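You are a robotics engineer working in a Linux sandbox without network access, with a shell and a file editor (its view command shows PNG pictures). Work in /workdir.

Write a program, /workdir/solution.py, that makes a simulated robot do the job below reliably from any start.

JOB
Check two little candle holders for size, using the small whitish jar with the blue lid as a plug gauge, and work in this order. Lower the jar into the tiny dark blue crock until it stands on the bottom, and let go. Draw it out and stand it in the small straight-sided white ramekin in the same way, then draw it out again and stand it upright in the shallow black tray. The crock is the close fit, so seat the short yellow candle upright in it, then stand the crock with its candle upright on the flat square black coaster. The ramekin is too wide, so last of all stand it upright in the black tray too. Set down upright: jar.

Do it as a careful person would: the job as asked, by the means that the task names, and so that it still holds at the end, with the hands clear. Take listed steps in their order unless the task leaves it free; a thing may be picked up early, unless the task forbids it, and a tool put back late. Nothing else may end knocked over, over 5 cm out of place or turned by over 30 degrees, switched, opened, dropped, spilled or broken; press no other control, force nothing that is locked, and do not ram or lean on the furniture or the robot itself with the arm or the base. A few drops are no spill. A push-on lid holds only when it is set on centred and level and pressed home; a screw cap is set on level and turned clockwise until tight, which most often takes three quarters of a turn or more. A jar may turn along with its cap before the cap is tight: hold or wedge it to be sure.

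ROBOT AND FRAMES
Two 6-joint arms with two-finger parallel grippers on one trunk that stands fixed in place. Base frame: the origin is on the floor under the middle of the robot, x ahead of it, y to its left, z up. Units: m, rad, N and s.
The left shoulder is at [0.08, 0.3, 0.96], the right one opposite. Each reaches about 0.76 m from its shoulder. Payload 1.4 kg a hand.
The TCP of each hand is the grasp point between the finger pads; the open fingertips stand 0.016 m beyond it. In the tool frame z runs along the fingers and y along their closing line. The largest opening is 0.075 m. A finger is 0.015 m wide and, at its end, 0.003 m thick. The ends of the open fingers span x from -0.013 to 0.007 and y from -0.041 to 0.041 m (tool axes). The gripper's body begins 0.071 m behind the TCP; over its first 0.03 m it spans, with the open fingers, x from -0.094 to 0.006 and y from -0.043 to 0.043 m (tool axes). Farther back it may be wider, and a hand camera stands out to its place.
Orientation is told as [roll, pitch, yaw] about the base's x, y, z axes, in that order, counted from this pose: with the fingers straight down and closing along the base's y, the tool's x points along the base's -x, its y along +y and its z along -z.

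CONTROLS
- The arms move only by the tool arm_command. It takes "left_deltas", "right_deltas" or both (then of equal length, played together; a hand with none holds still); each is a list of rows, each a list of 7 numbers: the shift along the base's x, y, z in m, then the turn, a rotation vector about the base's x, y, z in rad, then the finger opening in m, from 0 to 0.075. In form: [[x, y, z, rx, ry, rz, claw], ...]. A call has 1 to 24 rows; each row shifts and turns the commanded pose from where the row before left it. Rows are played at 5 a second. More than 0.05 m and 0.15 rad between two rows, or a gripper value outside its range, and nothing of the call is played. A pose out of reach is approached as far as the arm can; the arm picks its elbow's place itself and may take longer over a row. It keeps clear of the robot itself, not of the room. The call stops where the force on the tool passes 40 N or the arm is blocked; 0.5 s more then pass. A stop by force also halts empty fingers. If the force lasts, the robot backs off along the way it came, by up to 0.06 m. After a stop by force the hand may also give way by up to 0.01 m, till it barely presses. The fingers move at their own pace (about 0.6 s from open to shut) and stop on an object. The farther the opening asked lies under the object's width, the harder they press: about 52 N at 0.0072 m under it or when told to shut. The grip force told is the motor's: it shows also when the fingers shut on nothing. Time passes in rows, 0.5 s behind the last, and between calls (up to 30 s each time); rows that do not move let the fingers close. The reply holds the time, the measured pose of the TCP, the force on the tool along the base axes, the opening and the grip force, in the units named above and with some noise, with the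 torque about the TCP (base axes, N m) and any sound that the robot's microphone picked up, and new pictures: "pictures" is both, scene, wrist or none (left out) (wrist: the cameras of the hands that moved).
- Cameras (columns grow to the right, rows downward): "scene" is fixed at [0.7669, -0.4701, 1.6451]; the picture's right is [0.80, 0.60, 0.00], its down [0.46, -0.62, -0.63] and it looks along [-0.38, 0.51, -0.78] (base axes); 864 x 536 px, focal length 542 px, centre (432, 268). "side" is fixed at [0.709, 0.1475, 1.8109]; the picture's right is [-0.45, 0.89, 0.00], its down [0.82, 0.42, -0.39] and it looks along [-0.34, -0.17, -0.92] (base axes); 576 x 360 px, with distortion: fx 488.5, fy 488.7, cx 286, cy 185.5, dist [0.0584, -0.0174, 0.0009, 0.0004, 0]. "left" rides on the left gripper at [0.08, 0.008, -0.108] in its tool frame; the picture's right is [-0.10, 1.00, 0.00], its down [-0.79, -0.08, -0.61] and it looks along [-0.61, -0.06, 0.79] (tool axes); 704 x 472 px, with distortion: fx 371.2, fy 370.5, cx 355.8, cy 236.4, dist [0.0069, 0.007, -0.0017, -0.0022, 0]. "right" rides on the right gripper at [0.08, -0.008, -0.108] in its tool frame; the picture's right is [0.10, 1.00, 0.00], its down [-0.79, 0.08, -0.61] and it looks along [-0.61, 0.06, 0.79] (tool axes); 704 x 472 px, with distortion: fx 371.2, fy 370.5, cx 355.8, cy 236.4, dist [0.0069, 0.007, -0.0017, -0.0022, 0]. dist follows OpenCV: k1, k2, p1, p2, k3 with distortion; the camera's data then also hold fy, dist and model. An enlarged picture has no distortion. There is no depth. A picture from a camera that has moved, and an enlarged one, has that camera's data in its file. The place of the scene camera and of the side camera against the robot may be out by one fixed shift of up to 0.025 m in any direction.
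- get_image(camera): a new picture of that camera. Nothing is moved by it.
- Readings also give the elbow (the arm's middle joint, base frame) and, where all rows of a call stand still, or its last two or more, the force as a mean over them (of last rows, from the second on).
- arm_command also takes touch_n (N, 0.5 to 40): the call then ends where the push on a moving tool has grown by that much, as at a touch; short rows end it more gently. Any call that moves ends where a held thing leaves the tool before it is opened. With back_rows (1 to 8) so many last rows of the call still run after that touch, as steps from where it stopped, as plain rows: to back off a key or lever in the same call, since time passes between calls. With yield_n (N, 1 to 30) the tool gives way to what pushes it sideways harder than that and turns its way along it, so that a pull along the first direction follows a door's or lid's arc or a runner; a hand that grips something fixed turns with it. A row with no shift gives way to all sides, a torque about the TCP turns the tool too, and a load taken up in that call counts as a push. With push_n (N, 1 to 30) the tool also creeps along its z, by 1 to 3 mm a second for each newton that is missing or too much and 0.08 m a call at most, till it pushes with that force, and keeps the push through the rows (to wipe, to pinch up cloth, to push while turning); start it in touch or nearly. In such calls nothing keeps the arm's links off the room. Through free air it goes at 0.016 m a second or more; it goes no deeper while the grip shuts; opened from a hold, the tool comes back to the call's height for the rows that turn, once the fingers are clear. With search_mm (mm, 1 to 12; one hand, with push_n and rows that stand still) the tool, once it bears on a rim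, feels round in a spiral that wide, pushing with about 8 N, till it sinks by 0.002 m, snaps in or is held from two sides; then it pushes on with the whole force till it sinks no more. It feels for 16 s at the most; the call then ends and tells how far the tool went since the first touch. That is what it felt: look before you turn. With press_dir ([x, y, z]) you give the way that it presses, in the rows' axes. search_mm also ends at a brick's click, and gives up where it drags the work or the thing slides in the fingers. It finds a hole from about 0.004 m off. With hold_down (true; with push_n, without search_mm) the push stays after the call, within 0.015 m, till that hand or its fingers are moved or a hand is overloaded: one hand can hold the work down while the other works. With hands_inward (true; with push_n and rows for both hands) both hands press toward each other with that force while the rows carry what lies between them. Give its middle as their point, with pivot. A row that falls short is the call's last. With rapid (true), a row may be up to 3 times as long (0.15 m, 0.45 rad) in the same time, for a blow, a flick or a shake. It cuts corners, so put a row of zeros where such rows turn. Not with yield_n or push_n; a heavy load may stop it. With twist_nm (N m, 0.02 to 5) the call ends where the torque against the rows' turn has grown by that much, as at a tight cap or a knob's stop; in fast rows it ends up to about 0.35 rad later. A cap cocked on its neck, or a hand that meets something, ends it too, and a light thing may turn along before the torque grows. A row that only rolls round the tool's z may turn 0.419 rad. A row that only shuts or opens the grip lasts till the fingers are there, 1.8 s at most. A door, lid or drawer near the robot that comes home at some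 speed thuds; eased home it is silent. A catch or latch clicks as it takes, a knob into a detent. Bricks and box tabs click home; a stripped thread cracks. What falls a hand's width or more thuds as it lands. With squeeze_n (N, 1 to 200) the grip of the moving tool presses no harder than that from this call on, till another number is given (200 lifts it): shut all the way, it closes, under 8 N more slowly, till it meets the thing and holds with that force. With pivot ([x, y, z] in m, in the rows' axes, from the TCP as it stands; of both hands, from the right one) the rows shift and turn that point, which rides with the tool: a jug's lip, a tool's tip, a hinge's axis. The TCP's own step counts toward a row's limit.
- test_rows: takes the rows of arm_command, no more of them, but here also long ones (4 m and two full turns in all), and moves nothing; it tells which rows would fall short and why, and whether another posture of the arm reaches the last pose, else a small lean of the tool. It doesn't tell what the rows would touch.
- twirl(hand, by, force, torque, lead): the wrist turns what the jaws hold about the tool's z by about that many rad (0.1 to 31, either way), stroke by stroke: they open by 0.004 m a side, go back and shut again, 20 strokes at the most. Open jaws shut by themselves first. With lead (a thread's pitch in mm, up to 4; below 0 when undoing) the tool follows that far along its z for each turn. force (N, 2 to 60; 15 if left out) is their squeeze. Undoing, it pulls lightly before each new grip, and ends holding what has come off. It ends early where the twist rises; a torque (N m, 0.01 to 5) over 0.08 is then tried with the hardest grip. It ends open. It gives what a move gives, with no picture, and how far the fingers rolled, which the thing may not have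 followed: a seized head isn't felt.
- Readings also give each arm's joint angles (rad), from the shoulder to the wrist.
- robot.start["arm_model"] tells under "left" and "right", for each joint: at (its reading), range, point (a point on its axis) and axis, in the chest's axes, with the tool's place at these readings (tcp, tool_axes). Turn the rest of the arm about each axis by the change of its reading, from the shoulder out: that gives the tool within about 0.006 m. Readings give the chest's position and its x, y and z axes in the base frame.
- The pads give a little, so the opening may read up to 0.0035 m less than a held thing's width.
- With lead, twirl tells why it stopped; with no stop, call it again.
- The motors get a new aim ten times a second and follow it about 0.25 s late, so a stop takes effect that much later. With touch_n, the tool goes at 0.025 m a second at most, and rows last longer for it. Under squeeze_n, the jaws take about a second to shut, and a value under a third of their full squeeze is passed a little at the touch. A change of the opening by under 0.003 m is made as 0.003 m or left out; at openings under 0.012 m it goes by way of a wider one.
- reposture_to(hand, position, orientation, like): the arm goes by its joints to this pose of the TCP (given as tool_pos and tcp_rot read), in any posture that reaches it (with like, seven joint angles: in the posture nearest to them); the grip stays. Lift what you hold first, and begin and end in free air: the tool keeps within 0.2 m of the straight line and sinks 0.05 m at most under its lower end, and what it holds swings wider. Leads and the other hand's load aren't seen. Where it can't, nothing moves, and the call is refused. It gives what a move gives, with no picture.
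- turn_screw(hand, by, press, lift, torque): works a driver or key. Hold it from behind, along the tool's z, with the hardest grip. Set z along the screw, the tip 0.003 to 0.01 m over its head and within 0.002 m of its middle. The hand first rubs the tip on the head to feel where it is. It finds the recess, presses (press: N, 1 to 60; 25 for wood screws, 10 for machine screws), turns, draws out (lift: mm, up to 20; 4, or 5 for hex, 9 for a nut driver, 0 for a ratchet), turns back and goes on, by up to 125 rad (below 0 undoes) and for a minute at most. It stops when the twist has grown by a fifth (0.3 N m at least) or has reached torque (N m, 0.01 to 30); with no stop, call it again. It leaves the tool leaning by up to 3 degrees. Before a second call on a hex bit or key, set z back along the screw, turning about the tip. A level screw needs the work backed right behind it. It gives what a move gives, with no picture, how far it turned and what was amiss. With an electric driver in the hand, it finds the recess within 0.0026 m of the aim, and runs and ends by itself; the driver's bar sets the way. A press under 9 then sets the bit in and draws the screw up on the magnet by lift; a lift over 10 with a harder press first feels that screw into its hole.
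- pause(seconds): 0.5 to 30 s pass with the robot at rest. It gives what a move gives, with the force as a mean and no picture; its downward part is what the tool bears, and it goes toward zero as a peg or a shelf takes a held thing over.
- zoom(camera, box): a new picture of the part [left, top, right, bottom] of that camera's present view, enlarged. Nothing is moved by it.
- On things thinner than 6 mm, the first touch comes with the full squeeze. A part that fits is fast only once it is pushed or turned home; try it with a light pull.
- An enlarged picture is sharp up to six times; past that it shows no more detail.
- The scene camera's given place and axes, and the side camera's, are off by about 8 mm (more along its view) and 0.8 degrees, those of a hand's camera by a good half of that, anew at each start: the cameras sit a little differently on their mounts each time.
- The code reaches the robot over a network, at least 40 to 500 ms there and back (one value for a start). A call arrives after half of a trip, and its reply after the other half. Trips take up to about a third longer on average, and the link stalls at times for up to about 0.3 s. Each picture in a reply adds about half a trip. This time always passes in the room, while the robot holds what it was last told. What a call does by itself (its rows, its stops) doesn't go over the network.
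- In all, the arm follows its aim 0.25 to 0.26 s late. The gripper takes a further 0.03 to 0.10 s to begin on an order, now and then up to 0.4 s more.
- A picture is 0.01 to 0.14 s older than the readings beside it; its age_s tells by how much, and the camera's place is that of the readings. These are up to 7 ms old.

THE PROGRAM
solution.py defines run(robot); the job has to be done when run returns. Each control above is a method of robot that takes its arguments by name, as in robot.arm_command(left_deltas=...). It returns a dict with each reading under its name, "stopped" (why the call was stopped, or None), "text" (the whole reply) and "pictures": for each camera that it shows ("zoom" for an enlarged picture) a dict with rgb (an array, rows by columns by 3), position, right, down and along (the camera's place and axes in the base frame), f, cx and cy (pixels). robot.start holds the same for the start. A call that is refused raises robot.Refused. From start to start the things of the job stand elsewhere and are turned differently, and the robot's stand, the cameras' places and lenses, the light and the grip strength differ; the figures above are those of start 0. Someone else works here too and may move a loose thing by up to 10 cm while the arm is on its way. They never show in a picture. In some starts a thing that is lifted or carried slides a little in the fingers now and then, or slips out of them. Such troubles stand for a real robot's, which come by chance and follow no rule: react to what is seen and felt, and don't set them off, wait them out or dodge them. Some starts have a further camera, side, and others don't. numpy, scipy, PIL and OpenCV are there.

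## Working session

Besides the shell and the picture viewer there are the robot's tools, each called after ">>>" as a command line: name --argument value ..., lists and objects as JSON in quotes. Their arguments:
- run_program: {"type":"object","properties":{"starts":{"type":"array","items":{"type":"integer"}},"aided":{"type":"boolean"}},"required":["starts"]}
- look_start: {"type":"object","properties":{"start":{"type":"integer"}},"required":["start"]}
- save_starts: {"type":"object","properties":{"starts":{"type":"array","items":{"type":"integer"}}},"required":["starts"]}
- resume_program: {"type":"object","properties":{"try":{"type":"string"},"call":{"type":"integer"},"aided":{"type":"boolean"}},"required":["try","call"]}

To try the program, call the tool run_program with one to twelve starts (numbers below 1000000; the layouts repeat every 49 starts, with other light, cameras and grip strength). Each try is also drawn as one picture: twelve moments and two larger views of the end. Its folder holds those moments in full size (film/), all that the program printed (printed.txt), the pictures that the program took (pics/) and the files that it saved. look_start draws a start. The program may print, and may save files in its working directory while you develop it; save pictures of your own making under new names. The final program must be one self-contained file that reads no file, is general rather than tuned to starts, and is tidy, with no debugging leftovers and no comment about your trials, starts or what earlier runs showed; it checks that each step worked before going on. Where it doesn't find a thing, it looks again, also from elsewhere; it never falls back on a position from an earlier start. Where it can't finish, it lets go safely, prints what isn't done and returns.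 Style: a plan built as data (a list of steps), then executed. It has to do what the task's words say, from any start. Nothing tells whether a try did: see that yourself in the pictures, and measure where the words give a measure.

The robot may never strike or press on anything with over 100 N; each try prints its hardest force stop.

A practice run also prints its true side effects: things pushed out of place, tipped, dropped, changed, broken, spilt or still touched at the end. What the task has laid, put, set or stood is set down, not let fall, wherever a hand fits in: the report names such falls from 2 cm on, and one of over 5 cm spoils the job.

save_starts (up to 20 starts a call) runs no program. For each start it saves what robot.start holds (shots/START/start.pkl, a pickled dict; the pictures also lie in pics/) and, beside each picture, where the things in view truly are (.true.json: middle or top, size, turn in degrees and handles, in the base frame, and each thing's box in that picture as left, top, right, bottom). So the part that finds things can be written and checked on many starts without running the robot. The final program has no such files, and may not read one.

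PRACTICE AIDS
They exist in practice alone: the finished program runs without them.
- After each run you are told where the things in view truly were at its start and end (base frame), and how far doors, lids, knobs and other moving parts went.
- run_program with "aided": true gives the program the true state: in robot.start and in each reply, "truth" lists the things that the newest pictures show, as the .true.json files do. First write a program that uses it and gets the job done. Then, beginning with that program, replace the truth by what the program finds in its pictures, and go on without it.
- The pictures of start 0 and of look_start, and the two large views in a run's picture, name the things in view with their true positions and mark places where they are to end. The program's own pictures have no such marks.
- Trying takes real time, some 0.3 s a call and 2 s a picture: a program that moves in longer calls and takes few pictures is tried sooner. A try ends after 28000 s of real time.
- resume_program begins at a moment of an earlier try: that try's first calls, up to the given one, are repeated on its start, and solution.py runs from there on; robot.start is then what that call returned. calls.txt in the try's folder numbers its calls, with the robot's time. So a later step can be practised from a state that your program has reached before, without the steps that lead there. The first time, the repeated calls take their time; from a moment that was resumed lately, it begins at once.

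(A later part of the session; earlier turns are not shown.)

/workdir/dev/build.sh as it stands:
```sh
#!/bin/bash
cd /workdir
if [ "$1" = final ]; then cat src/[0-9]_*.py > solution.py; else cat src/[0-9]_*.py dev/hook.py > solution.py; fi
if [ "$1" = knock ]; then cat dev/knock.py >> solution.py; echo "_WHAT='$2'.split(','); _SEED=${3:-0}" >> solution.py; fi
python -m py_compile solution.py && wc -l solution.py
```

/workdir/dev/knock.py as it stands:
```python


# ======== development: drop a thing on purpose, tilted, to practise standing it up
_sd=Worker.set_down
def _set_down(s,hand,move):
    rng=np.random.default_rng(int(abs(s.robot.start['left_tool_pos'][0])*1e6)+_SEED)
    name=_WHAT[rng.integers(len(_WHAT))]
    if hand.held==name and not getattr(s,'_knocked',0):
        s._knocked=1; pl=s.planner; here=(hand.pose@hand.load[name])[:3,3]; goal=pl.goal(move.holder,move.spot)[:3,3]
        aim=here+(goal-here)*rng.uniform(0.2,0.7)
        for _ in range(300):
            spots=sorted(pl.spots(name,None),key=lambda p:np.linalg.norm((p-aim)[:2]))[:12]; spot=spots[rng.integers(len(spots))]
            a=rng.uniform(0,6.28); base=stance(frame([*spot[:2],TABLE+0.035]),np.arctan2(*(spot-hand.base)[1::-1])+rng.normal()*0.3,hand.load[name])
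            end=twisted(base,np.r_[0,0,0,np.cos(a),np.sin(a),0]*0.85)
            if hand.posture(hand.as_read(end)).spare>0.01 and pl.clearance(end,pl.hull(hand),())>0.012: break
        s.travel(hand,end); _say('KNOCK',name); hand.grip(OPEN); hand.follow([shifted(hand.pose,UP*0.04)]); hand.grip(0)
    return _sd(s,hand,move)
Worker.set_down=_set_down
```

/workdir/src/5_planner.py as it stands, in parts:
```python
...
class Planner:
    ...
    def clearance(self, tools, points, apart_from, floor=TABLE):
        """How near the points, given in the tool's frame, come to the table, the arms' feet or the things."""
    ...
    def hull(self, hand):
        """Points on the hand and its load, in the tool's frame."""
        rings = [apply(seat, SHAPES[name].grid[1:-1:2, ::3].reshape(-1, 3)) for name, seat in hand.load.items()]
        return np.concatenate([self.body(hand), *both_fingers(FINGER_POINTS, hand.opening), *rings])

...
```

```bash
cd /workdir && cat src/5_planner.py
```

```text
# ---------------------------------------------------------------- choosing grips and ways

PINCH = 0.007
FINGERTIP = 0.011
GRIP_HEIGHTS = {'jar': [0.05, 0.063], 'candle': [0.047], 'crock': [0.044, 0.052], 'ramekin': [0.024, 0.03]}
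TILTS = np.radians(np.arange(20, 70, 5))
ALL_TILTS = np.radians(np.arange(-140, 150, 10))
HEADINGS = np.radians(np.arange(-180, 180, 10))
FINGER_POINTS = mm([(6, 0, 16), (6, 3, 16), (-8, 3, 16), (6, 5, 3), (-14, 5, 3), (6, 8, -12), (-28, 8, -12),
                    (6, 15, -30), (6, 0, -30), (-45, 12, -30), (6, 25, -52), (6, 0, -52)])
BODY_POINTS = mm([(6, y, z) for y in (-60, -40, -20, 0, 20, 40, 60) for z in (-65, -98)]
                 + [(-94, y, -70) for y in (-43, 0, 43)] + [(x, 0, -135) for x in (5, 25, 45, 65)]
                 + [(-10, 0, -170), (-10, 0, -210), (-44, 40, -170), (-44, -40, -170)])
CAMERA_POINTS = mm([(x, y, z) for x in (-13, 13) for y in (-13, 13) for z in (2, -26)] + [(0, -13, -12)])
UNWORKABLE = 50
DETOUR = 5
Grip = namedtuple('Grip', 'hand seat awkwardness')
Move = namedtuple('Move', 'effort grip name holder spot attitude', defaults=[np.eye(4)])


def seat_for(tilt, height):
    """The pose, in the tool's frame, of a thing that is pinched at this height by fingers tilted from its axis."""
    return inverse(frame(UP * height, turn([0, -tilt, 0]) @ DOWN) @ frame(-UP * PINCH))


def stance(place, heading, seat):
    """The tool's pose at which a thing in this seat is at this place, with the hand turned round it to the heading."""
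    grip, bearing = inverse(seat), np.arctan2(place[1, 2], place[0, 2])
    footing = frame(place[:3, 3]) @ spin(bearing) @ frame(axes=turn([0, lean(place), 0]))
    return footing @ spin(heading - bearing * (lean(place) < np.pi / 4) - np.arctan2(-grip[0, 1], grip[1, 1])) @ grip


def stood_off(tools, back, up):
    """The poses raised, and drawn back against the way that the fingers point."""
    ahead = tools[..., :3, 2] * [1, 1, 0]
    return shifted(tools, up * UP - back * ahead / np.maximum(np.linalg.norm(ahead, axis=-1, keepdims=True), 0.34))


def strain(room, plenty):
    """The cost of having so little room; it is prohibitive where there is none."""
    return 6 * ramp(room, plenty, 0) ** 2 + (room < 0.002) * (UNWORKABLE - 1000 * room)


class Planner:
    def __init__(self, bench, hands):
        self.bench, self.hands = bench, hands
        self.table_spots, self.whim, self.random = None, 0, np.random.default_rng(0)

    def clearance(self, tools, points, apart_from, floor=TABLE):
        """How near the points, given in the tool's frame, come to the table, the arms' feet or the things."""
        points = apply(tools, points).astype(np.float32)
        gaps = points[..., 2] - floor
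        for hand in self.hands:
            gaps = np.minimum(gaps, np.linalg.norm((points - hand.base)[..., :2], axis=-1) - 0.06)
        for name, place in self.bench.places.items():
            if name not in apart_from:
                gaps = np.minimum(gaps, SHAPES[name].distance(apply(inverse(place), points)))
        return gaps.min(-1)

    @staticmethod
    def body(hand):
        return np.r_[BODY_POINTS, apply(hand.mount, CAMERA_POINTS)]

    def efforts(self, hand, name, place, seat, depth, moved=()):
        """For each heading, the cost of taking the thing from this place, or of setting it down there."""
        group, holder = list(self.bench.group(name)) + list(moved), self.bench.holder(name, place)
        tools = stance(place, HEADINGS, seat)
        tools = np.array([tools, shifted(tools, UP * (depth + 0.014)), stood_off(tools, 0.06, depth + 0.03)])
        joints = hand.posture(hand.as_read(tools, 1))
        cost = strain(joints.spare.min(0), 0.03)
        cost += (joints.angles[0, :, 4] - np.pi / 2) ** 2 + 0.3 * joints.angles[0, :, 5] ** 2
        near = cost < max(2 * UNWORKABLE, cost.min() + 1)
        fingers = self.clearance(tools[:, near], np.concatenate(both_fingers(FINGER_POINTS, OPEN)),
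                                 group + [holder] * (holder in SNUG))
        body = self.clearance(tools[:, near], self.body(hand), group)
        cost[near] += strain(fingers.min(0), 0.012) + strain(body.min(0), 0.025)
        cost[~near] += 2 * UNWORKABLE
        return cost

    def heading(self, hand, name, place, seat):
        cost = self.efforts(hand, name, place, seat, self.bench.depth(name, place))
        if cost.min() >= UNWORKABLE:
            raise Setback(f'the {hand.side} hand has no room to work with the {name} there')
        return HEADINGS[(cost + self.whim * self.random.uniform(size=len(cost))).argmin()]

    def grips(self, name, holders=()):
        """The ways to hold the thing above the rims of the holders, its present one first.

        After setbacks, `whim` varies which is preferred.
        """
        rim = max([SHAPES[holder].height - SHAPES[holder].floor for holder in holders if holder in SNUG], default=0)
        heights = [height for height in GRIP_HEIGHTS[name] if height - FINGERTIP > rim] or GRIP_HEIGHTS[name][-1:]
        tilts = {tilt: ((tilt - 0.5) / 0.45) ** 2 + 1.5 * ramp(tilt, 1, 1.15) for tilt in TILTS}
        if name in self.bench.places and not upright(self.bench.places[name]):
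            tilts = dict.fromkeys(ALL_TILTS, 1)
        present = [Grip(hand, hand.load[name], 0) for hand in self.hands if hand.held == name]
        return present + [Grip(hand, seat_for(tilt, height), awkwardness + 1.5 * rank + self.whim * self.random.uniform())
                          for hand in self.hands for tilt, awkwardness in tilts.items() for rank, height in enumerate(heights)]

    def costs(self, name, place, grips, depth=None, moved=()):
        depth = self.bench.depth(name, place) if depth is None else depth
        return np.array([self.efforts(hand, name, place, seat, depth, moved).min() + awkwardness / 2
                         for hand, seat, awkwardness in grips])

    def goal(self, holder, spot):
        """The place at a spot on the floor of a holder, or of the table."""
        position = apply(self.bench.places[holder], spot) if holder else spot
        return frame([*position[:2], self.bench.level(holder)])

    def room_at(self, name, place, holder):
        """How far the thing would stand from all the others."""
        centre = place[:3, 3] + UP * 0.004
        gaps = [SHAPES[other].off_axis(apply(inverse(there), centre)) - SHAPES[other].rim
                for other, there in self.bench.places.items() if other != holder and other not in self.bench.group(name)]
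        return min(gaps, default=1) - SHAPES[name].radius

    def find_table_spots(self, view):
        """Notes the spots, among the things and just short of them, where the picture shows only the table or them."""
        places, back = self.bench.places, inverse(self.bench.camera)
        hull = cv2.convexHull(np.float32([place[:2, 3] - [short, 0] for place in places.values() for short in (0, 0.1)]))
        items = [(SHAPES[name], back @ place) for name, place in places.items()]
        patch = np.mgrid[-0.045:0.046:0.01, -0.045:0.046:0.01, TABLE:1].reshape(3, -1).T
        self.table_spots = []
        for spot in np.mgrid[AREA[0]:AREA[1]:0.025, AREA[2]:AREA[3]:0.025, 0:1].reshape(3, -1).T:
            if cv2.pointPolygonTest(hull, tuple(spot[:2]), True) > 0:
                points = apply(back, patch + spot)
                pixels = view.pixels(points[uncovered(points, items, None)])
                if len(pixels) > 10 and view.likeness(view.colours(pixels))[WOOD].mean() > 0.9:
                    self.table_spots.append(spot)

    def spots(self, name, holder):
        """The spots where the thing may be stood on the holder, or on the table among the other things."""
        if holder == 'tray':
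            spots = [np.array([x, y, 0]) for x in (-0.065, -0.045, 0, 0.045, 0.065) for y in (-0.012, 0, 0.012)]
            spots = [spot for spot in spots if SHAPES[holder].inset(spot) > SHAPES[name].radius + 0.012]
        else:
            spots = [np.zeros(3)] if holder else self.table_spots
        spare = -0.02 if holder in SNUG + ['coaster'] else 0.025
        return [spot for spot in spots if self.room_at(name, self.goal(holder, spot), holder) > spare]

    def crowding(self, step, spot):
        """The cost of setting down the thing that comes later, with this step's thing standing at the spot."""
        if not step.leave_room_for:
            return 0
        later, before = step.leave_room_for, dict(self.bench.places)
        self.bench.places[step.thing] = self.goal(step.onto, spot)
        grips = [Grip(hand, seat_for(0.75, GRIP_HEIGHTS[later][0]), 0) for hand in self.hands]
        cost = min([self.costs(later, self.goal(step.onto, other), grips).min()
                    for other in self.spots(later, step.onto)], default=UNWORKABLE)
        self.bench.places = before
        return min(cost, 10)

    def next_move(self, step):
        """The best move toward the end of a step: straight there, or first bringing a thing within easier reach."""
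        name, holder, places = step.thing, step.onto, self.bench.places
        spots, held = self.spots(name, holder), name not in places
        grips = self.grips(name, [holder] if held else [holder, self.bench.holder(name, places[name])])
        if not spots:
            raise Setback(f'there is no room for the {name}')
        take = np.r_[0, np.full(len(grips) - 1, np.inf)] if held else self.costs(name, places[name], grips)
        give = np.array([self.costs(name, self.goal(holder, spot), grips) + self.crowding(step, spot) for spot in spots])
        at, grip = np.unravel_index((take + give).argmin(), give.shape)
        moves = [Move(take[grip] + give[at, grip], grips[grip], name, holder, spots[at])]
        if holder and moves[0].effort > DETOUR + 3:
            for spot in self.spots(name, None):
                there = self.costs(name, self.goal(None, spot), grips)
                effort = DETOUR + (take + there).min() + (there + give).min()
                moves.append(Move(effort, grips[(take + there).argmin()], name, None, spot))
        if not holder and moves[0].effort > 3 * DETOUR and self.bench.unsteady(name):
            moves += self.turnings(name, grips, take)
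        if holder in SNUG and moves[0].effort > DETOUR + 3 and not held:
            holds, shape = self.grips(holder), SHAPES[holder]
            fetch = self.costs(holder, places[holder], holds)
            for spot in self.spots(holder, None):
                there = self.goal(None, spot)
                bring = fetch + self.costs(holder, there, holds)
                after = take + self.costs(name, shifted(there, UP * shape.floor), grips, shape.height - shape.floor, [holder])
                moves.append(Move(DETOUR + bring.min() + after.min(), holds[bring.argmin()], holder, None, spot))
        return min(moves, key=lambda move: move.effort)

    def turnings(self, name, grips, take):
        """Moves that lay a toppled thing down elsewhere, turned so that it can then be stood up."""
        spots = self.spots(name, None)
        spots = spots[::len(spots) // 16 + 1]
        stand = np.min([self.costs(name, self.goal(None, spot), grips) for spot in spots], 0)
        useful = np.flatnonzero(np.minimum(take, stand) < UNWORKABLE)
        grips, take, stand = [grips[k] for k in useful], take[useful], stand[useful]
        for spot in spots if len(useful) else ():
            for attitude in SHAPES[name].toppled(12):
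                there = self.costs(name, self.goal(None, spot) @ attitude, grips)
                effort = 2 * DETOUR + (take + there).min() + (there + stand).min()
                yield Move(effort, grips[(take + there).argmin()], name, None, spot, attitude)

    def hull(self, hand):
        """Points on the hand and its load, in the tool's frame."""
        rings = [apply(seat, SHAPES[name].grid[1:-1:2, ::3].reshape(-1, 3)) for name, seat in hand.load.items()]
        return np.concatenate([self.body(hand), *both_fingers(FINGER_POINTS, hand.opening), *rings])

    def outlook(self, hand, tool, holder):
        """The shift from a pose just above a holder to one where the hand's camera sees it past the load."""
        aside = tool[:3, 1]
        shifts = np.array([back * unit(np.cross(UP, aside)) + side * aside + up * UP for up in (0.012, 0.03)
                           for back in (0.03, 0.06, 0.09, 0.12) for side in (0, -0.03, 0.03, -0.06, 0.06)])
        tools = shifted(tool, np.multiply.outer([1, 0.75, 0.5], shifts))
        cost = (strain(self.clearance(tools, self.hull(hand), [holder]).min(0), 0.02)
                + strain(hand.posture(hand.as_read(tools, 1)).spare.min(0), 0.02) + 10 * np.linalg.norm(shifts, axis=1))
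        for k, back in enumerate(inverse(tools[0] @ hand.mount) if holder else ()):
            items = ([(SHAPES[name], back @ self.bench.places[name]) for name in [holder, *self.bench.places.keys() - {holder}]]
                     + [(SHAPES[name], inverse(hand.mount) @ seat) for name, seat in hand.load.items()])
            cost[k] += 8 * ramp(share_shown(hand.last_view, items, 0), 0.7, 0.1) ** 2
        return shifts[cost.argmin()]

    def route(self, hand, end):
        """Poses from where the hand is to the end that keep it and its load clear of everything."""
        start, t = hand.pose, np.linspace(0, 1, 21)[1:]
        straight = twisted(start, np.outer(t, twist_between(start, end)))
        straight = min((twisted(straight, np.outer(t, [0, 0, 0, 0, 0, extra])) for extra in (0, 2 * np.pi, -2 * np.pi)),
                       key=lambda tools: np.abs(hand.posture(tools).angles[:, 5]).max())
        bumps = np.array([np.interp(t, [0, 0.2, 0.5, 0.8, 1], np.eye(5)[k]) for k in (1, 2, 3)]).T
        points, margin = self.hull(hand), 0.03 if hand.looks else 0.06

        def ways(offsets):
            twists = np.zeros((len(offsets), len(t), 6))
            twists[..., [0, 1, 2, 5]] = bumps @ offsets
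            return twisted(straight, twists)

        def cost(tools):
            steps = np.diff(tools[..., :3, 3], axis=1, prepend=np.tile(start[:3, 3], (len(tools), 1, 1)))
            lengths = np.linalg.norm(steps, axis=-1)
            risk = (strain(self.clearance(tools, points, (), TABLE + 0.012), margin)
                    + strain(hand.posture(hand.as_read(tools, 1)).spare, 0.02))
            return (risk * (0.01 + lengths)).sum(1) + 0.3 * lengths.sum(1) + 2 * (lengths ** 2).sum(1)

        best, spread = np.zeros((3, 4)), np.array([0.04, 0.04, 0.04, 0.15])
        pull = np.r_[unit((hand.base - start[:3, 3] / 2 - end[:3, 3] / 2) * [1, 1, 0]), 0]
        tries = np.array([np.tile(pull * back + [0, 0, up, 0], (3, 1))
                          for back in np.arange(-0.04, 0.2, 0.04) for up in np.arange(0, 0.15, 0.02)])
        for shrink in (1, 0.7, 0.5, 0.35, 0.2, 0.1):
            best = tries[cost(ways(tries)).argmin()]
            tries = np.r_[best[None], best + self.random.normal(size=(50, 3, 4)) * spread * shrink]
        tools = ways(best[None])[0]
        if self.clearance(tools[1:-1], points, ()).min() < 0:
            raise Setback(f'the {hand.side} hand finds no clear way')
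        return tools
```

```bash
cd /workdir && cat src/6_work.py; cat dev/hook.py
```

```text
# ---------------------------------------------------------------- doing the job

PARKING_TURNS = np.radians([70, 35, 0, 100])
WIDTHS = {'jar': (0.04, 0.044), 'candle': (0.037, 0.042), 'crock': (0.052, 0.058), 'ramekin': (0.065, 0.0735)}
ROUNDS, ATTEMPTS = 40, 9


class Worker:
    def __init__(self, robot):
        self.robot, self.hands = robot, [Hand(robot, side) for side in ('left', 'right')]
        self.bench = Bench(robot, self.hands)
        self.planner, self.made = Planner(self.bench, self.hands), set()
        self.bench.watch(View(robot.start['pictures']['scene']), self.bench.camera, SURE)

    def hand_with(self, name):
        return next((hand for hand in self.hands if name in hand.load), None)

    # ---- getting about

    @staticmethod
    def aloft(hand, heading, distance, height, tilt=0.5):
        position = [*hand.base[:2] + distance * np.array([np.cos(heading), np.sin(heading)]), TABLE + height]
        return stance(frame(position), heading, seat_for(tilt, 0))

    def parking(self, hand, choice):
        """A pose out of the way, over the table if the hand is loaded; the first choice hides least of the things."""
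        eye, places = self.bench.camera[:3, 3], [place[:3, 3] for place in self.bench.places.values()]
        rays = unit(np.array([[0.5, 0, TABLE]] + places) - eye)
        if hand.load:
            poses = [stance(frame([*spot[:2], TABLE + 0.045]), np.arctan2(*(spot - hand.base)[1::-1]), hand.load[hand.held])
                     for spot in self.planner.spots(hand.held, None)]
            poses = [pose for pose in poses if hand.posture(pose).spare > 0.02
                     and self.planner.clearance(pose, self.planner.body(hand), ()) > 0.02] or [hand.pose]
        else:
            poses = [self.aloft(hand, angle * np.sign(hand.base[1]), 0.25, 0.17) for angle in PARKING_TURNS]

        def hiding(tool):
            return ramp(np.linalg.norm(np.cross(hand.limbs(tool)[:, None] - eye, rays), axis=-1).min(0), 0.16, 0.04).sum()

        return sorted(poses, key=hiding)[choice * len(poses) // len(PARKING_TURNS)]

    def travel(self, hand, end):
        for _ in range(2):
            if hand.follow(self.planner.route(hand, end)):
                return
        raise Setback(f'the {hand.side} hand was stopped on its way')

    def park(self, hand, choice=0):
        if hand.parked != choice:
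            self.travel(hand, self.parking(hand, choice))
            hand.parked = choice

    def get_ready(self):
        """Lifts the hands over the table's edge and maps the table."""
        for hand in self.hands:
            hand.follow([shifted(hand.pose, UP * max(TABLE + 0.11 - hand.pose[2, 3], 0)), self.parking(hand, 0)])
            hand.parked = 0
        self.survey()
        view = self.bench.scene_view()
        self.bench.level_camera(view)
        self.planner.find_table_spots(view)

    def viewpoints(self):
        """Pictures of the table with their cameras' poses: past the arms in several postures, then from the hands."""
        for choice in range(3):
            for hand in self.hands:
                with suppress(Setback):
                    self.park(hand, choice)
            yield self.bench.scene_view(), self.bench.camera
        for hand in self.hands:
            self.park(hand)
        for hand in [hand for hand in self.hands if not hand.load]:
            for heading in np.radians([20, -15, -50]) * np.sign(hand.base[1]):
                with suppress(Setback):
                    self.travel(hand, self.aloft(hand, heading, 0.28, 0.15, tilt=0.25))
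                yield hand.view(), hand.pose @ hand.mount
            self.park(hand)

    def survey(self):
        """Finds every thing that is not in a hand; for what stays hidden, looks again from elsewhere."""
        missing = [name for name in SURE if not self.hand_with(name)]
        for view, camera in self.viewpoints():
            missing = self.bench.watch(view, camera, missing, anywhere=True)
            if not missing:
                return
        for name in missing:
            if name not in self.bench.refuted:
                raise self.bench.missed(name)

    def take_bearings(self, hand, name):
        """A first look from well above the things, to learn how far the hand's readings are out."""
        x, y = self.bench.places[name][:2, 3] - hand.base[:2]
        self.travel(hand, self.aloft(hand, np.arctan2(y, x), np.clip(np.hypot(x, y) - 0.15, 0.25, 0.42), 0.14))
        self.bench.watch(self.bench.scene_view(), self.bench.camera, list(self.bench.places))
        self.bench.look(hand, name)

    def arrive(self, hand, tool, name):
        """Goes to a pose near the named thing, and makes sure that the thing is still there."""
        bench = self.bench
        expected = bench.places.get(name)
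        self.travel(hand, tool)
        bench.watch(bench.scene_view(), bench.camera, list(bench.places))
        if name and np.linalg.norm((bench.places[name] - expected)[:2, 3]) > 0.02:
            raise Setback(f'the {name} has been moved')
        bench.look(hand, name)

    # ---- taking and setting down

    def pick_up(self, hand, name, seat):
        bench = self.bench
        heading = self.planner.heading(hand, name, bench.places[name], seat)

        def short_of_it(back, up):
            return stood_off(stance(bench.places[name], heading, seat), back, up)

        self.arrive(hand, short_of_it(0.06, 0.045), name)
        hand.go(short_of_it(0.025, 0.015))
        bench.look(hand, name)
        hand.go(short_of_it(0, 0), within=0.002)
        (narrowest, widest), up = WIDTHS[name], 0
        for tries_left in 3, 2, 1, 0:
            bench.look(hand, name)
            hand.go(short_of_it(0, up), within=0.001)
            hand.grip(0)
            if narrowest - 0.003 * (not tries_left) < hand.opening < widest:
                break
            if not tries_left or hand.opening < EMPTY:
                raise Setback(f'the fingers did not close on the {name}')
            up += 0.002 if hand.opening >= widest else -0.002
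            hand.grip(OPEN)
        group, seat = bench.group(name), inverse(hand.pose) @ bench.places[name]
        seat[1, 3] -= apply(seat, UP * GRIP_HEIGHTS[name][0])[1]
        hand.load = {other: seat @ offset for other, offset in group.items()}
        for other in group:
            del bench.places[other]
        self.draw_out(hand)

    def drop_to_rest(self, hand):
        """The shift that brings the load down onto what is under it."""
        place = hand.pose @ hand.load[hand.held]
        return (self.bench.rested(hand.held, place) - place)[:3, 3]

    def draw_out(self, hand):
        """Lifts the load straight up until it is clear of what it was in or on."""
        name, start = hand.held, hand.pose
        rise = self.drop_to_rest(hand)[2] + self.bench.depth(name, start @ hand.load[name]) + 0.018
        for _ in range(10):
            risen = hand.pose[2, 3] - start[2, 3]
            if risen > rise - 0.003:
                return
            hand.follow([shifted(start, UP * min(risen + 0.015, rise + 0.002))], stride=0.012)
        raise Setback(f'the {name} does not come free')

    def set_down(self, hand, move):
        bench, planner, name, holder = self.bench, self.planner, hand.held, move.holder

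        def goal():
            return planner.goal(holder, move.spot) @ move.attitude

        heading, depth = planner.heading(hand, name, goal(), hand.load[name]), bench.depth(name, goal())

        def above_it(up):
            return shifted(stance(goal(), heading, hand.load[name]), UP * up)

        outlook = planner.outlook(hand, above_it(depth + 0.013), holder)
        self.arrive(hand, shifted(above_it(depth + 0.013), outlook), holder)
        hand.go(shifted(above_it(depth + 0.011), 0.45 * outlook))
        bench.look(hand, holder, close=True)
        for up in (depth + 0.005, depth - 0.012) if holder in SNUG else (0.012,):
            hand.go(above_it(up), touch_n=TOUCH)
            bench.look(hand, holder, close=True)
        fingertips = apply(above_it(0), FINGER_POINTS)[:, 2].min()
        drop = max(bench.level(holder) + depth + 0.001 - fingertips, 0) if holder in SNUG else 0
        if holder == 'crock':
            hand.go(above_it(0.022), within=0.002, touch_n=TOUCH)
        if drop > 0.003:
            hand.go(above_it(drop), within=0.002, touch_n=TOUCH)
        else:
            hand.follow([above_it(0.005)], stride=0.004, touch_n=TOUCH)
            hand.lower_onto(goal()[2, 3] + drop)
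        self.let_go(hand)
        bench.look(hand, name, loose=True, close=True)
        place, rested = bench.places[name], bench.rested(name, bench.places[name])
        if bench.holder(name, place) != holder or not alike(place, goal()) or abs((place - rested)[2, 3]) > 0.006:
            raise bench.missed(name)
        bench.put(bench.group(name), rested)
        if upright(rested):
            bench.refuted.pop(name, None)

    def let_go(self, hand):
        """Opens the fingers and draws them back; what they held is taken to be under them."""
        start, name, load, hand.load = hand.pose, hand.held, hand.load, {}
        if load:
            group = {other: inverse(load[name]) @ seat for other, seat in load.items()}
            self.bench.put(group, self.bench.rested(name, start @ load[name]))
        hand.grip(OPEN)
        hand.follow([stood_off(start, 0.01, 0.02), stood_off(start, 0.055, 0.045)], stride=0.012)

    def get_rid(self, hand):
        """Frees the hand without a look; a load that it still has is first lowered onto the table by touch."""
        with suppress(Setback):
            if hand.laden:
                self.draw_out(hand)
                self.park(hand)
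                hand.follow([shifted(hand.pose, self.drop_to_rest(hand))], stride=0.005, touch_n=TOUCH)
        self.bench.refuted.update({name: [] for name in hand.load})
        self.let_go(hand)

    # ---- the steps

    def errand(self, step, put_aside):
        """The step itself, or what has to be stood on the table first: a thing in hand, or one that has toppled."""
        for hand in self.hands:
            if hand.load and (put_aside or hand.held != step.thing):
                return Step(hand.held, None)
        for name in step.onto, step.thing:
            if name in self.bench.places and not upright(self.bench.places[name]):
                return Step(name, None)
        return step

    def make(self, move):
        hand = move.grip.hand
        if move.effort > UNWORKABLE:
            raise Setback(f'no hand can move the {move.name}')
        for other in self.hands:
            if other is not hand:
                self.park(other)
        if not hand.load:
            self.pick_up(hand, move.name, move.grip.seat)
        self.set_down(hand, move)

    def carry_out(self, step, put_aside):
        """Makes moves until the step is done."""
        for _ in range(7):
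            if self.holds_good(step) and SHAPES[step.thing].height < SHAPES[step.onto].height - SHAPES[step.onto].floor:
                return
            move = self.planner.next_move(self.errand(step, put_aside))
            if not move.grip.hand.looks:
                self.take_bearings(move.grip.hand, move.name)
                continue
            self.make(move)
            if move.holder:
                return
        raise Setback(f'the {step.thing} gets no nearer to the {step.onto}')

    def holds_good(self, step):
        """Whether the step's thing stands upright where the step puts it."""
        if self.hand_with(step.thing):
            return step.onto in self.hand_with(step.thing).load
        place = self.bench.places.get(step.thing)
        return place is not None and upright(place) and self.bench.holder(step.thing, place) == step.onto

    def pending(self, plan):
        """The steps not yet made, after those whose result has to last but has come undone."""
        lasting = {step.thing: step for step in plan}.values()
        return [step for step in plan if step not in self.made or (step in lasting and not self.holds_good(step))]

    def recover(self, failures):
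        """Gets the hands clear, with what they still hold, and maps the table afresh."""
        for hand in self.hands:
            if hand.laden and failures % 4:
                self.draw_out(hand)
            elif hand.load or hand.order != OPEN or self.planner.clearance(hand.pose, FINGER_POINTS, ()) < 0.02:
                self.get_rid(hand)
            if failures % 3 == 0 and not hand.load:
                hand.forget_bearings()
        self.survey()

    def work(self, plan):
        """Goes through the plan, and checks at its end that all of it still holds; returns what is not done."""
        failures = 0
        for _ in range(ROUNDS):
            self.planner.whim, self.bench.leniency = max(failures - 1, 0), 0.03 * failures
            try:
                if self.planner.table_spots is None:
                    self.get_ready()
                elif failures:
                    self.recover(failures)
                elif not self.pending(plan):
                    self.survey()
                if not self.pending(plan):
                    break
                step = self.pending(plan)[0]
                self.carry_out(step, put_aside=failures % 3 == 0)
                self.made.add(step)
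                failures = 0
            except (Setback, self.robot.Refused) as trouble:
                print(f'Setback: {trouble}.')
                failures += 1
                if failures == ATTEMPTS:
                    break
        return self.pending(plan)

    def stand_down(self):
        """Sets down whatever is still in a hand, and gets the hands clear."""
        for hand in self.hands:
            with suppress(Setback, self.robot.Refused):
                if hand.load or hand.order != OPEN:
                    self.get_rid(hand)
                self.park(hand)


def run(robot):
    worker = Worker(robot)
    undone = worker.work(PLAN)
    worker.stand_down()
    for step in undone:
        print(f'Not done: standing the {step.thing} in or on the {step.onto}.')


# ======== development harness (not part of the final file)
import os, pickle, time, traceback
_NAME={'miniature jar':'jar','miniature blue crock':'crock','ramekin':'ramekin','votive candle':'candle','slate coaster':'coaster','black drip tray':'tray'}
class _D: log=None; n=0; truth={}; pic=None; calls=0; t=0; last=None; worker=None
def _say(*a): print(*a,file=_D.log,flush=True)
def _f(v,k=1000,d=1): return '['+' '.join('%.*f'%(d,x*k) for x in np.ravel(v))+']'
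class _Robot:
    def __init__(s,r): s.r=r; s.start=r.start; s.Refused=r.Refused; s.note(r.start)
    def note(s,a):
        for t in a.get('truth') or []:
            if t['name'] in _NAME and 'centre' in t: _D.truth[_NAME[t['name']]]=dict(t,call=_D.calls)
    def __getattr__(s,k):
        def f(**kw):
            a=getattr(s.r,k)(**kw); _D.calls+=1; s.note(a)
            if k=='get_image': _D.pic=a['pictures'][kw['camera']]
            if k=='arm_command':
                h='left' if 'left_deltas' in kw else 'right'; rows=np.array(kw[h+'_deltas']); p=np.array(a[h+'_tool_pos'])
                _say('  c%d t%.0f %s n%d d%s got%s F%s o%.1f g%.0f %s'%(_D.calls,a['time_s'],h[0],len(rows),_f(rows[:,:3].sum(0)),_f(p-_D.last.get(h,p)),_f(a[h+'_ft_force'],1,0),a[h+'_opening']*1000,a[h+'_grip_force'],' '.join(filter(None,[str(a['stopped'] or ''),str(a.get('sound') or '')]))))
                _D.last[h]=p
                if 'reach' in a['text'] or a['stopped']: _say('  TEXT',a['text'][:300].replace('\n',' | '))
                pickle.dump((_D.calls,h,rows,{q:w for q,w in kw.items() if 'deltas' not in q},{q:w for q,w in a.items() if q not in('pictures','truth')}),_D.moves); _D.moves.flush()
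            return a
        return f
def _wrap(cls,name,before=None,after=None):
    old=getattr(cls,name)
    def new(s,*a,**k):
        c=before(s,*a,**k) if before else None
        try: r=old(s,*a,**k)
        except Setback as e:
            if after: after(s,c,e,*a,**k)
            raise
        if after: after(s,c,r,*a,**k)
        return r
    setattr(cls,name,new)
def _state(o): return pickle.dumps({k:v for k,v in o.__dict__.items() if k not in('robot','hands','last_view')})
_match=match
def match(view,items,k):
    r=_match(view,items,k); _D.seen=(view,items); return r
def _look0(b,hand,name,**k): return _state(b),_state(hand),hand.pose,dict(hand.load),time.process_time()
def _look1(b,c,r,hand,name,**k):
    _D.n+=1; pickle.dump((c[0],c[1],_D.pic,name,k,dict(_D.truth)),open('looks/%03d.pkl'%_D.n,'wb'))
    view,items=_D.seen; im=_D.pic['rgb'][...,::-1].copy(); txt=[]
    for j,(sh,p) in enumerate(items):
        n=[q for q in SHAPES if SHAPES[q] is sh]
        if not n: continue
        m=_match(view,items,j); txt.append('%s %.2f/%.1f'%(n[0][:3],*m[:2]))
        for u in outline(view,items,j,110)[1]:
            if np.abs(u).max()<3000: cv2.circle(im,tuple(np.round(u*16).astype(int)),14,(0,0,255),-1,cv2.LINE_AA,4)
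    im=im[::-1,::-1].copy(); cv2.putText(im,'%d %s'%(_D.n,name),(5,22),0,.8,(0,0,255),2); cv2.imwrite('looks/%03d.jpg'%_D.n,im)
    tw=twist_between(c[2],hand.pose); out='L%d c%d %s %s: %s | jump%s%s'%(_D.n,_D.calls,hand.side[0],name,' '.join(txt),_f(tw[:3]),_f(tw[3:],57.3))
    if hand.load:
        n=next(iter(hand.load)); sl=twist_between(c[3][n],hand.load[n]); P=hand.pose@hand.load[n]
        out+=' slip%s lean%.1f'%(_f(apply(hand.load[n],UP*SHAPES[n].height)-apply(c[3][n],UP*SHAPES[n].height)),lean(P)*57.3)
        if name and all(_D.truth.get(q,{}).get('call')==_D.calls for q in (n,name)):
            est=apply(P,SHAPES[n].middle)-apply(b.places[name],SHAPES[name].middle); tr=np.array(_D.truth[n]['centre'])-_D.truth[name]['centre']
            out+=' rel%s true%s'%(_f(est),_f(tr,1000,0))
    if name in b.places and (k.get('loose') or name in b.refuted): out+=' z%.1f lean%.1f'%((b.places[name][2,3]-TABLE)*1000,lean(b.places[name])*57.3)
    _say(out,'%.1fs'%(time.process_time()-c[4]),'FAIL %s'%r if isinstance(r,Setback) else '')
_wrap(Bench,'look',_look0,_look1)
def _watch1(b,c,r,view,camera,names,**k):
    moved=['%s%s'%(n,_f((b.places[n]-c[n])[:2,3],1000,0)) for n in b.places if n in c and np.abs(b.places[n]-c[n]).max()>1e-6]
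    _say('W%d c%d unseen %s moved %s'%(_D.w,_D.calls,r,moved),'maperr '+' '.join(n[:3]+_f(apply(b.places[n],SHAPES[n].middle)[:2]-_D.truth[n]['centre'][:2],1000,0) for n in b.places if n in _D.truth),*['%s axis%s truetilt %s'%(n,_f(b.places[n][:3,2],1,2),_D.truth.get(n,{}).get('tilt')) for n in b.refuted if n in b.places])
def _watch0(b,view,camera,names,**k):
    _D.w+=1; pickle.dump((_state(b),_D.pic,view.blocked,camera,list(names),k,dict(_D.truth),_D.calls),open('looks/w%03d.pkl'%_D.w,'wb')); return dict(b.places)
_wrap(Bench,'watch',_watch0,_watch1)
def _move1(p,c,m,step):
    z=inverse(m.grip.seat)[:3,2] if not isinstance(m,Setback) else 0
    if not isinstance(m,Setback): _say('MOVE',m.grip.hand.side,m.name,'>',m.holder,_f(m.spot,1000,0),'tilt %.0f effort %.1f'%(np.arctan2(z[0],-z[2])*57.3,m.effort),'' if upright(m.attitude) else 'LYING')
_wrap(Planner,'next_move',None,_move1)
_init=Setback.__init__
def _setback(s,*a): _init(s,*a); _say('SETBACK c%d'%_D.calls,*a)
Setback.__init__=_setback
_run=run
def run(robot):
    os.makedirs('looks',exist_ok=True); _D.log=open('dbg.txt','w'); _D.moves=open('moves.pkl','wb'); pickle.dump({q:w for q,w in robot.start.items() if q!='truth'},_D.moves); _D.n=_D.calls=_D.w=0; _D.pic=robot.start['pictures']['scene']; _D.truth={}; _D.last={}
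    try: _run(_Robot(robot))
    except Exception: _say(traceback.format_exc()); raise
```

```bash
cd /workdir && python - <<'E'
s=open('dev/knock.py').read()
s=s.replace("TABLE+0.035","TABLE+0.04").replace("]*0.85)","]*1.25)").replace("range(300)","range(1500)").replace("pl.clearance(end,pl.hull(hand),())>0.012","pl.clearance(end,pl.hull(hand),())>0.008")
open('dev/knock.py','w').write(s)
E
dev/build.sh knock jar 1; cat dev/sb.sh; ls runs | tail -5
```

```text
1565 solution.py
#!/bin/bash
# sb.sh run before after : the log round each setback
grep -B${2:-6} -A${3:-2} SETBACK /workdir/runs/$1/dbg.txt | cut -c1-${4:-215}
016_start14
016_start15
016_start8
016_start9
017_start16
```

>>> run_program --starts '[17]' --aided true

```text
start 17: the program ran to its end; ended at 608 s after 366 calls; force stops 0; side effects: none; picture: runs/018_start17/film.png
truly, at the start (base frame, m): miniature jar middle [0.435, 0.091, 0.917], turned 177.0 degrees; blue pot top [0.668, -0.124, 0.886], turned 168.0 degrees; ramekin top [0.594, -0.013, 0.888], turned 13.0 degrees; black drip tray middle [0.537, 0.234, 0.892], turned -23.0 degrees; votive candle middle [0.477, -0.164, 0.905], turned 2.0 degrees; miniature blue crock middle [0.668, -0.124, 0.908], turned 168.0 degrees; slate coaster middle [0.582, -0.314, 0.884], turned 71.0 degrees; ramekin middle [0.594, -0.013, 0.897], turned 13.0 degrees; canning table middle drawer middle [0.606, 0.4, 0.743], slid to 0.0 (shut 0.0, open 0.36); canning table right drawer middle [0.606, -0.193, 0.743], slid to 0.0 (shut 0.0, open 0.36)
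truly, at the end (base frame, m): miniature jar middle [0.602, 0.197, 0.921], turned 162.0 degrees; blue pot top [0.588, -0.313, 0.894], turned 149.0 degrees; ramekin top [0.516, 0.249, 0.892], turned 33.0 degrees; black drip tray middle [0.537, 0.234, 0.892], turned -23.0 degrees; votive candle middle [0.589, -0.313, 0.919], turned 3.0 degrees; miniature blue crock middle [0.588, -0.313, 0.916], turned 149.0 degrees; slate coaster middle [0.582, -0.314, 0.884], turned 71.0 degrees; ramekin middle [0.516, 0.249, 0.901], turned 33.0 degrees
truly, parts that move: canning table middle drawer slides from 0 (shut) to 360 (open) mm: 0 at the start, 0 to 0 on the way, 0 at the end; canning table right drawer slides from 0 (shut) to 360 (open) mm: 0 at the start, 0 to 0 on the way, 0 at the end; citrus press lever turns from 0 (shut) to 85 (open) degrees: 0 at the start, 0 to 0 on the way, 0 at the end
Setback: the jar has slipped out of the fingers.
Setback: the candle has slipped out of the fingers.
Setback: the candle has slipped out of the fingers.
```

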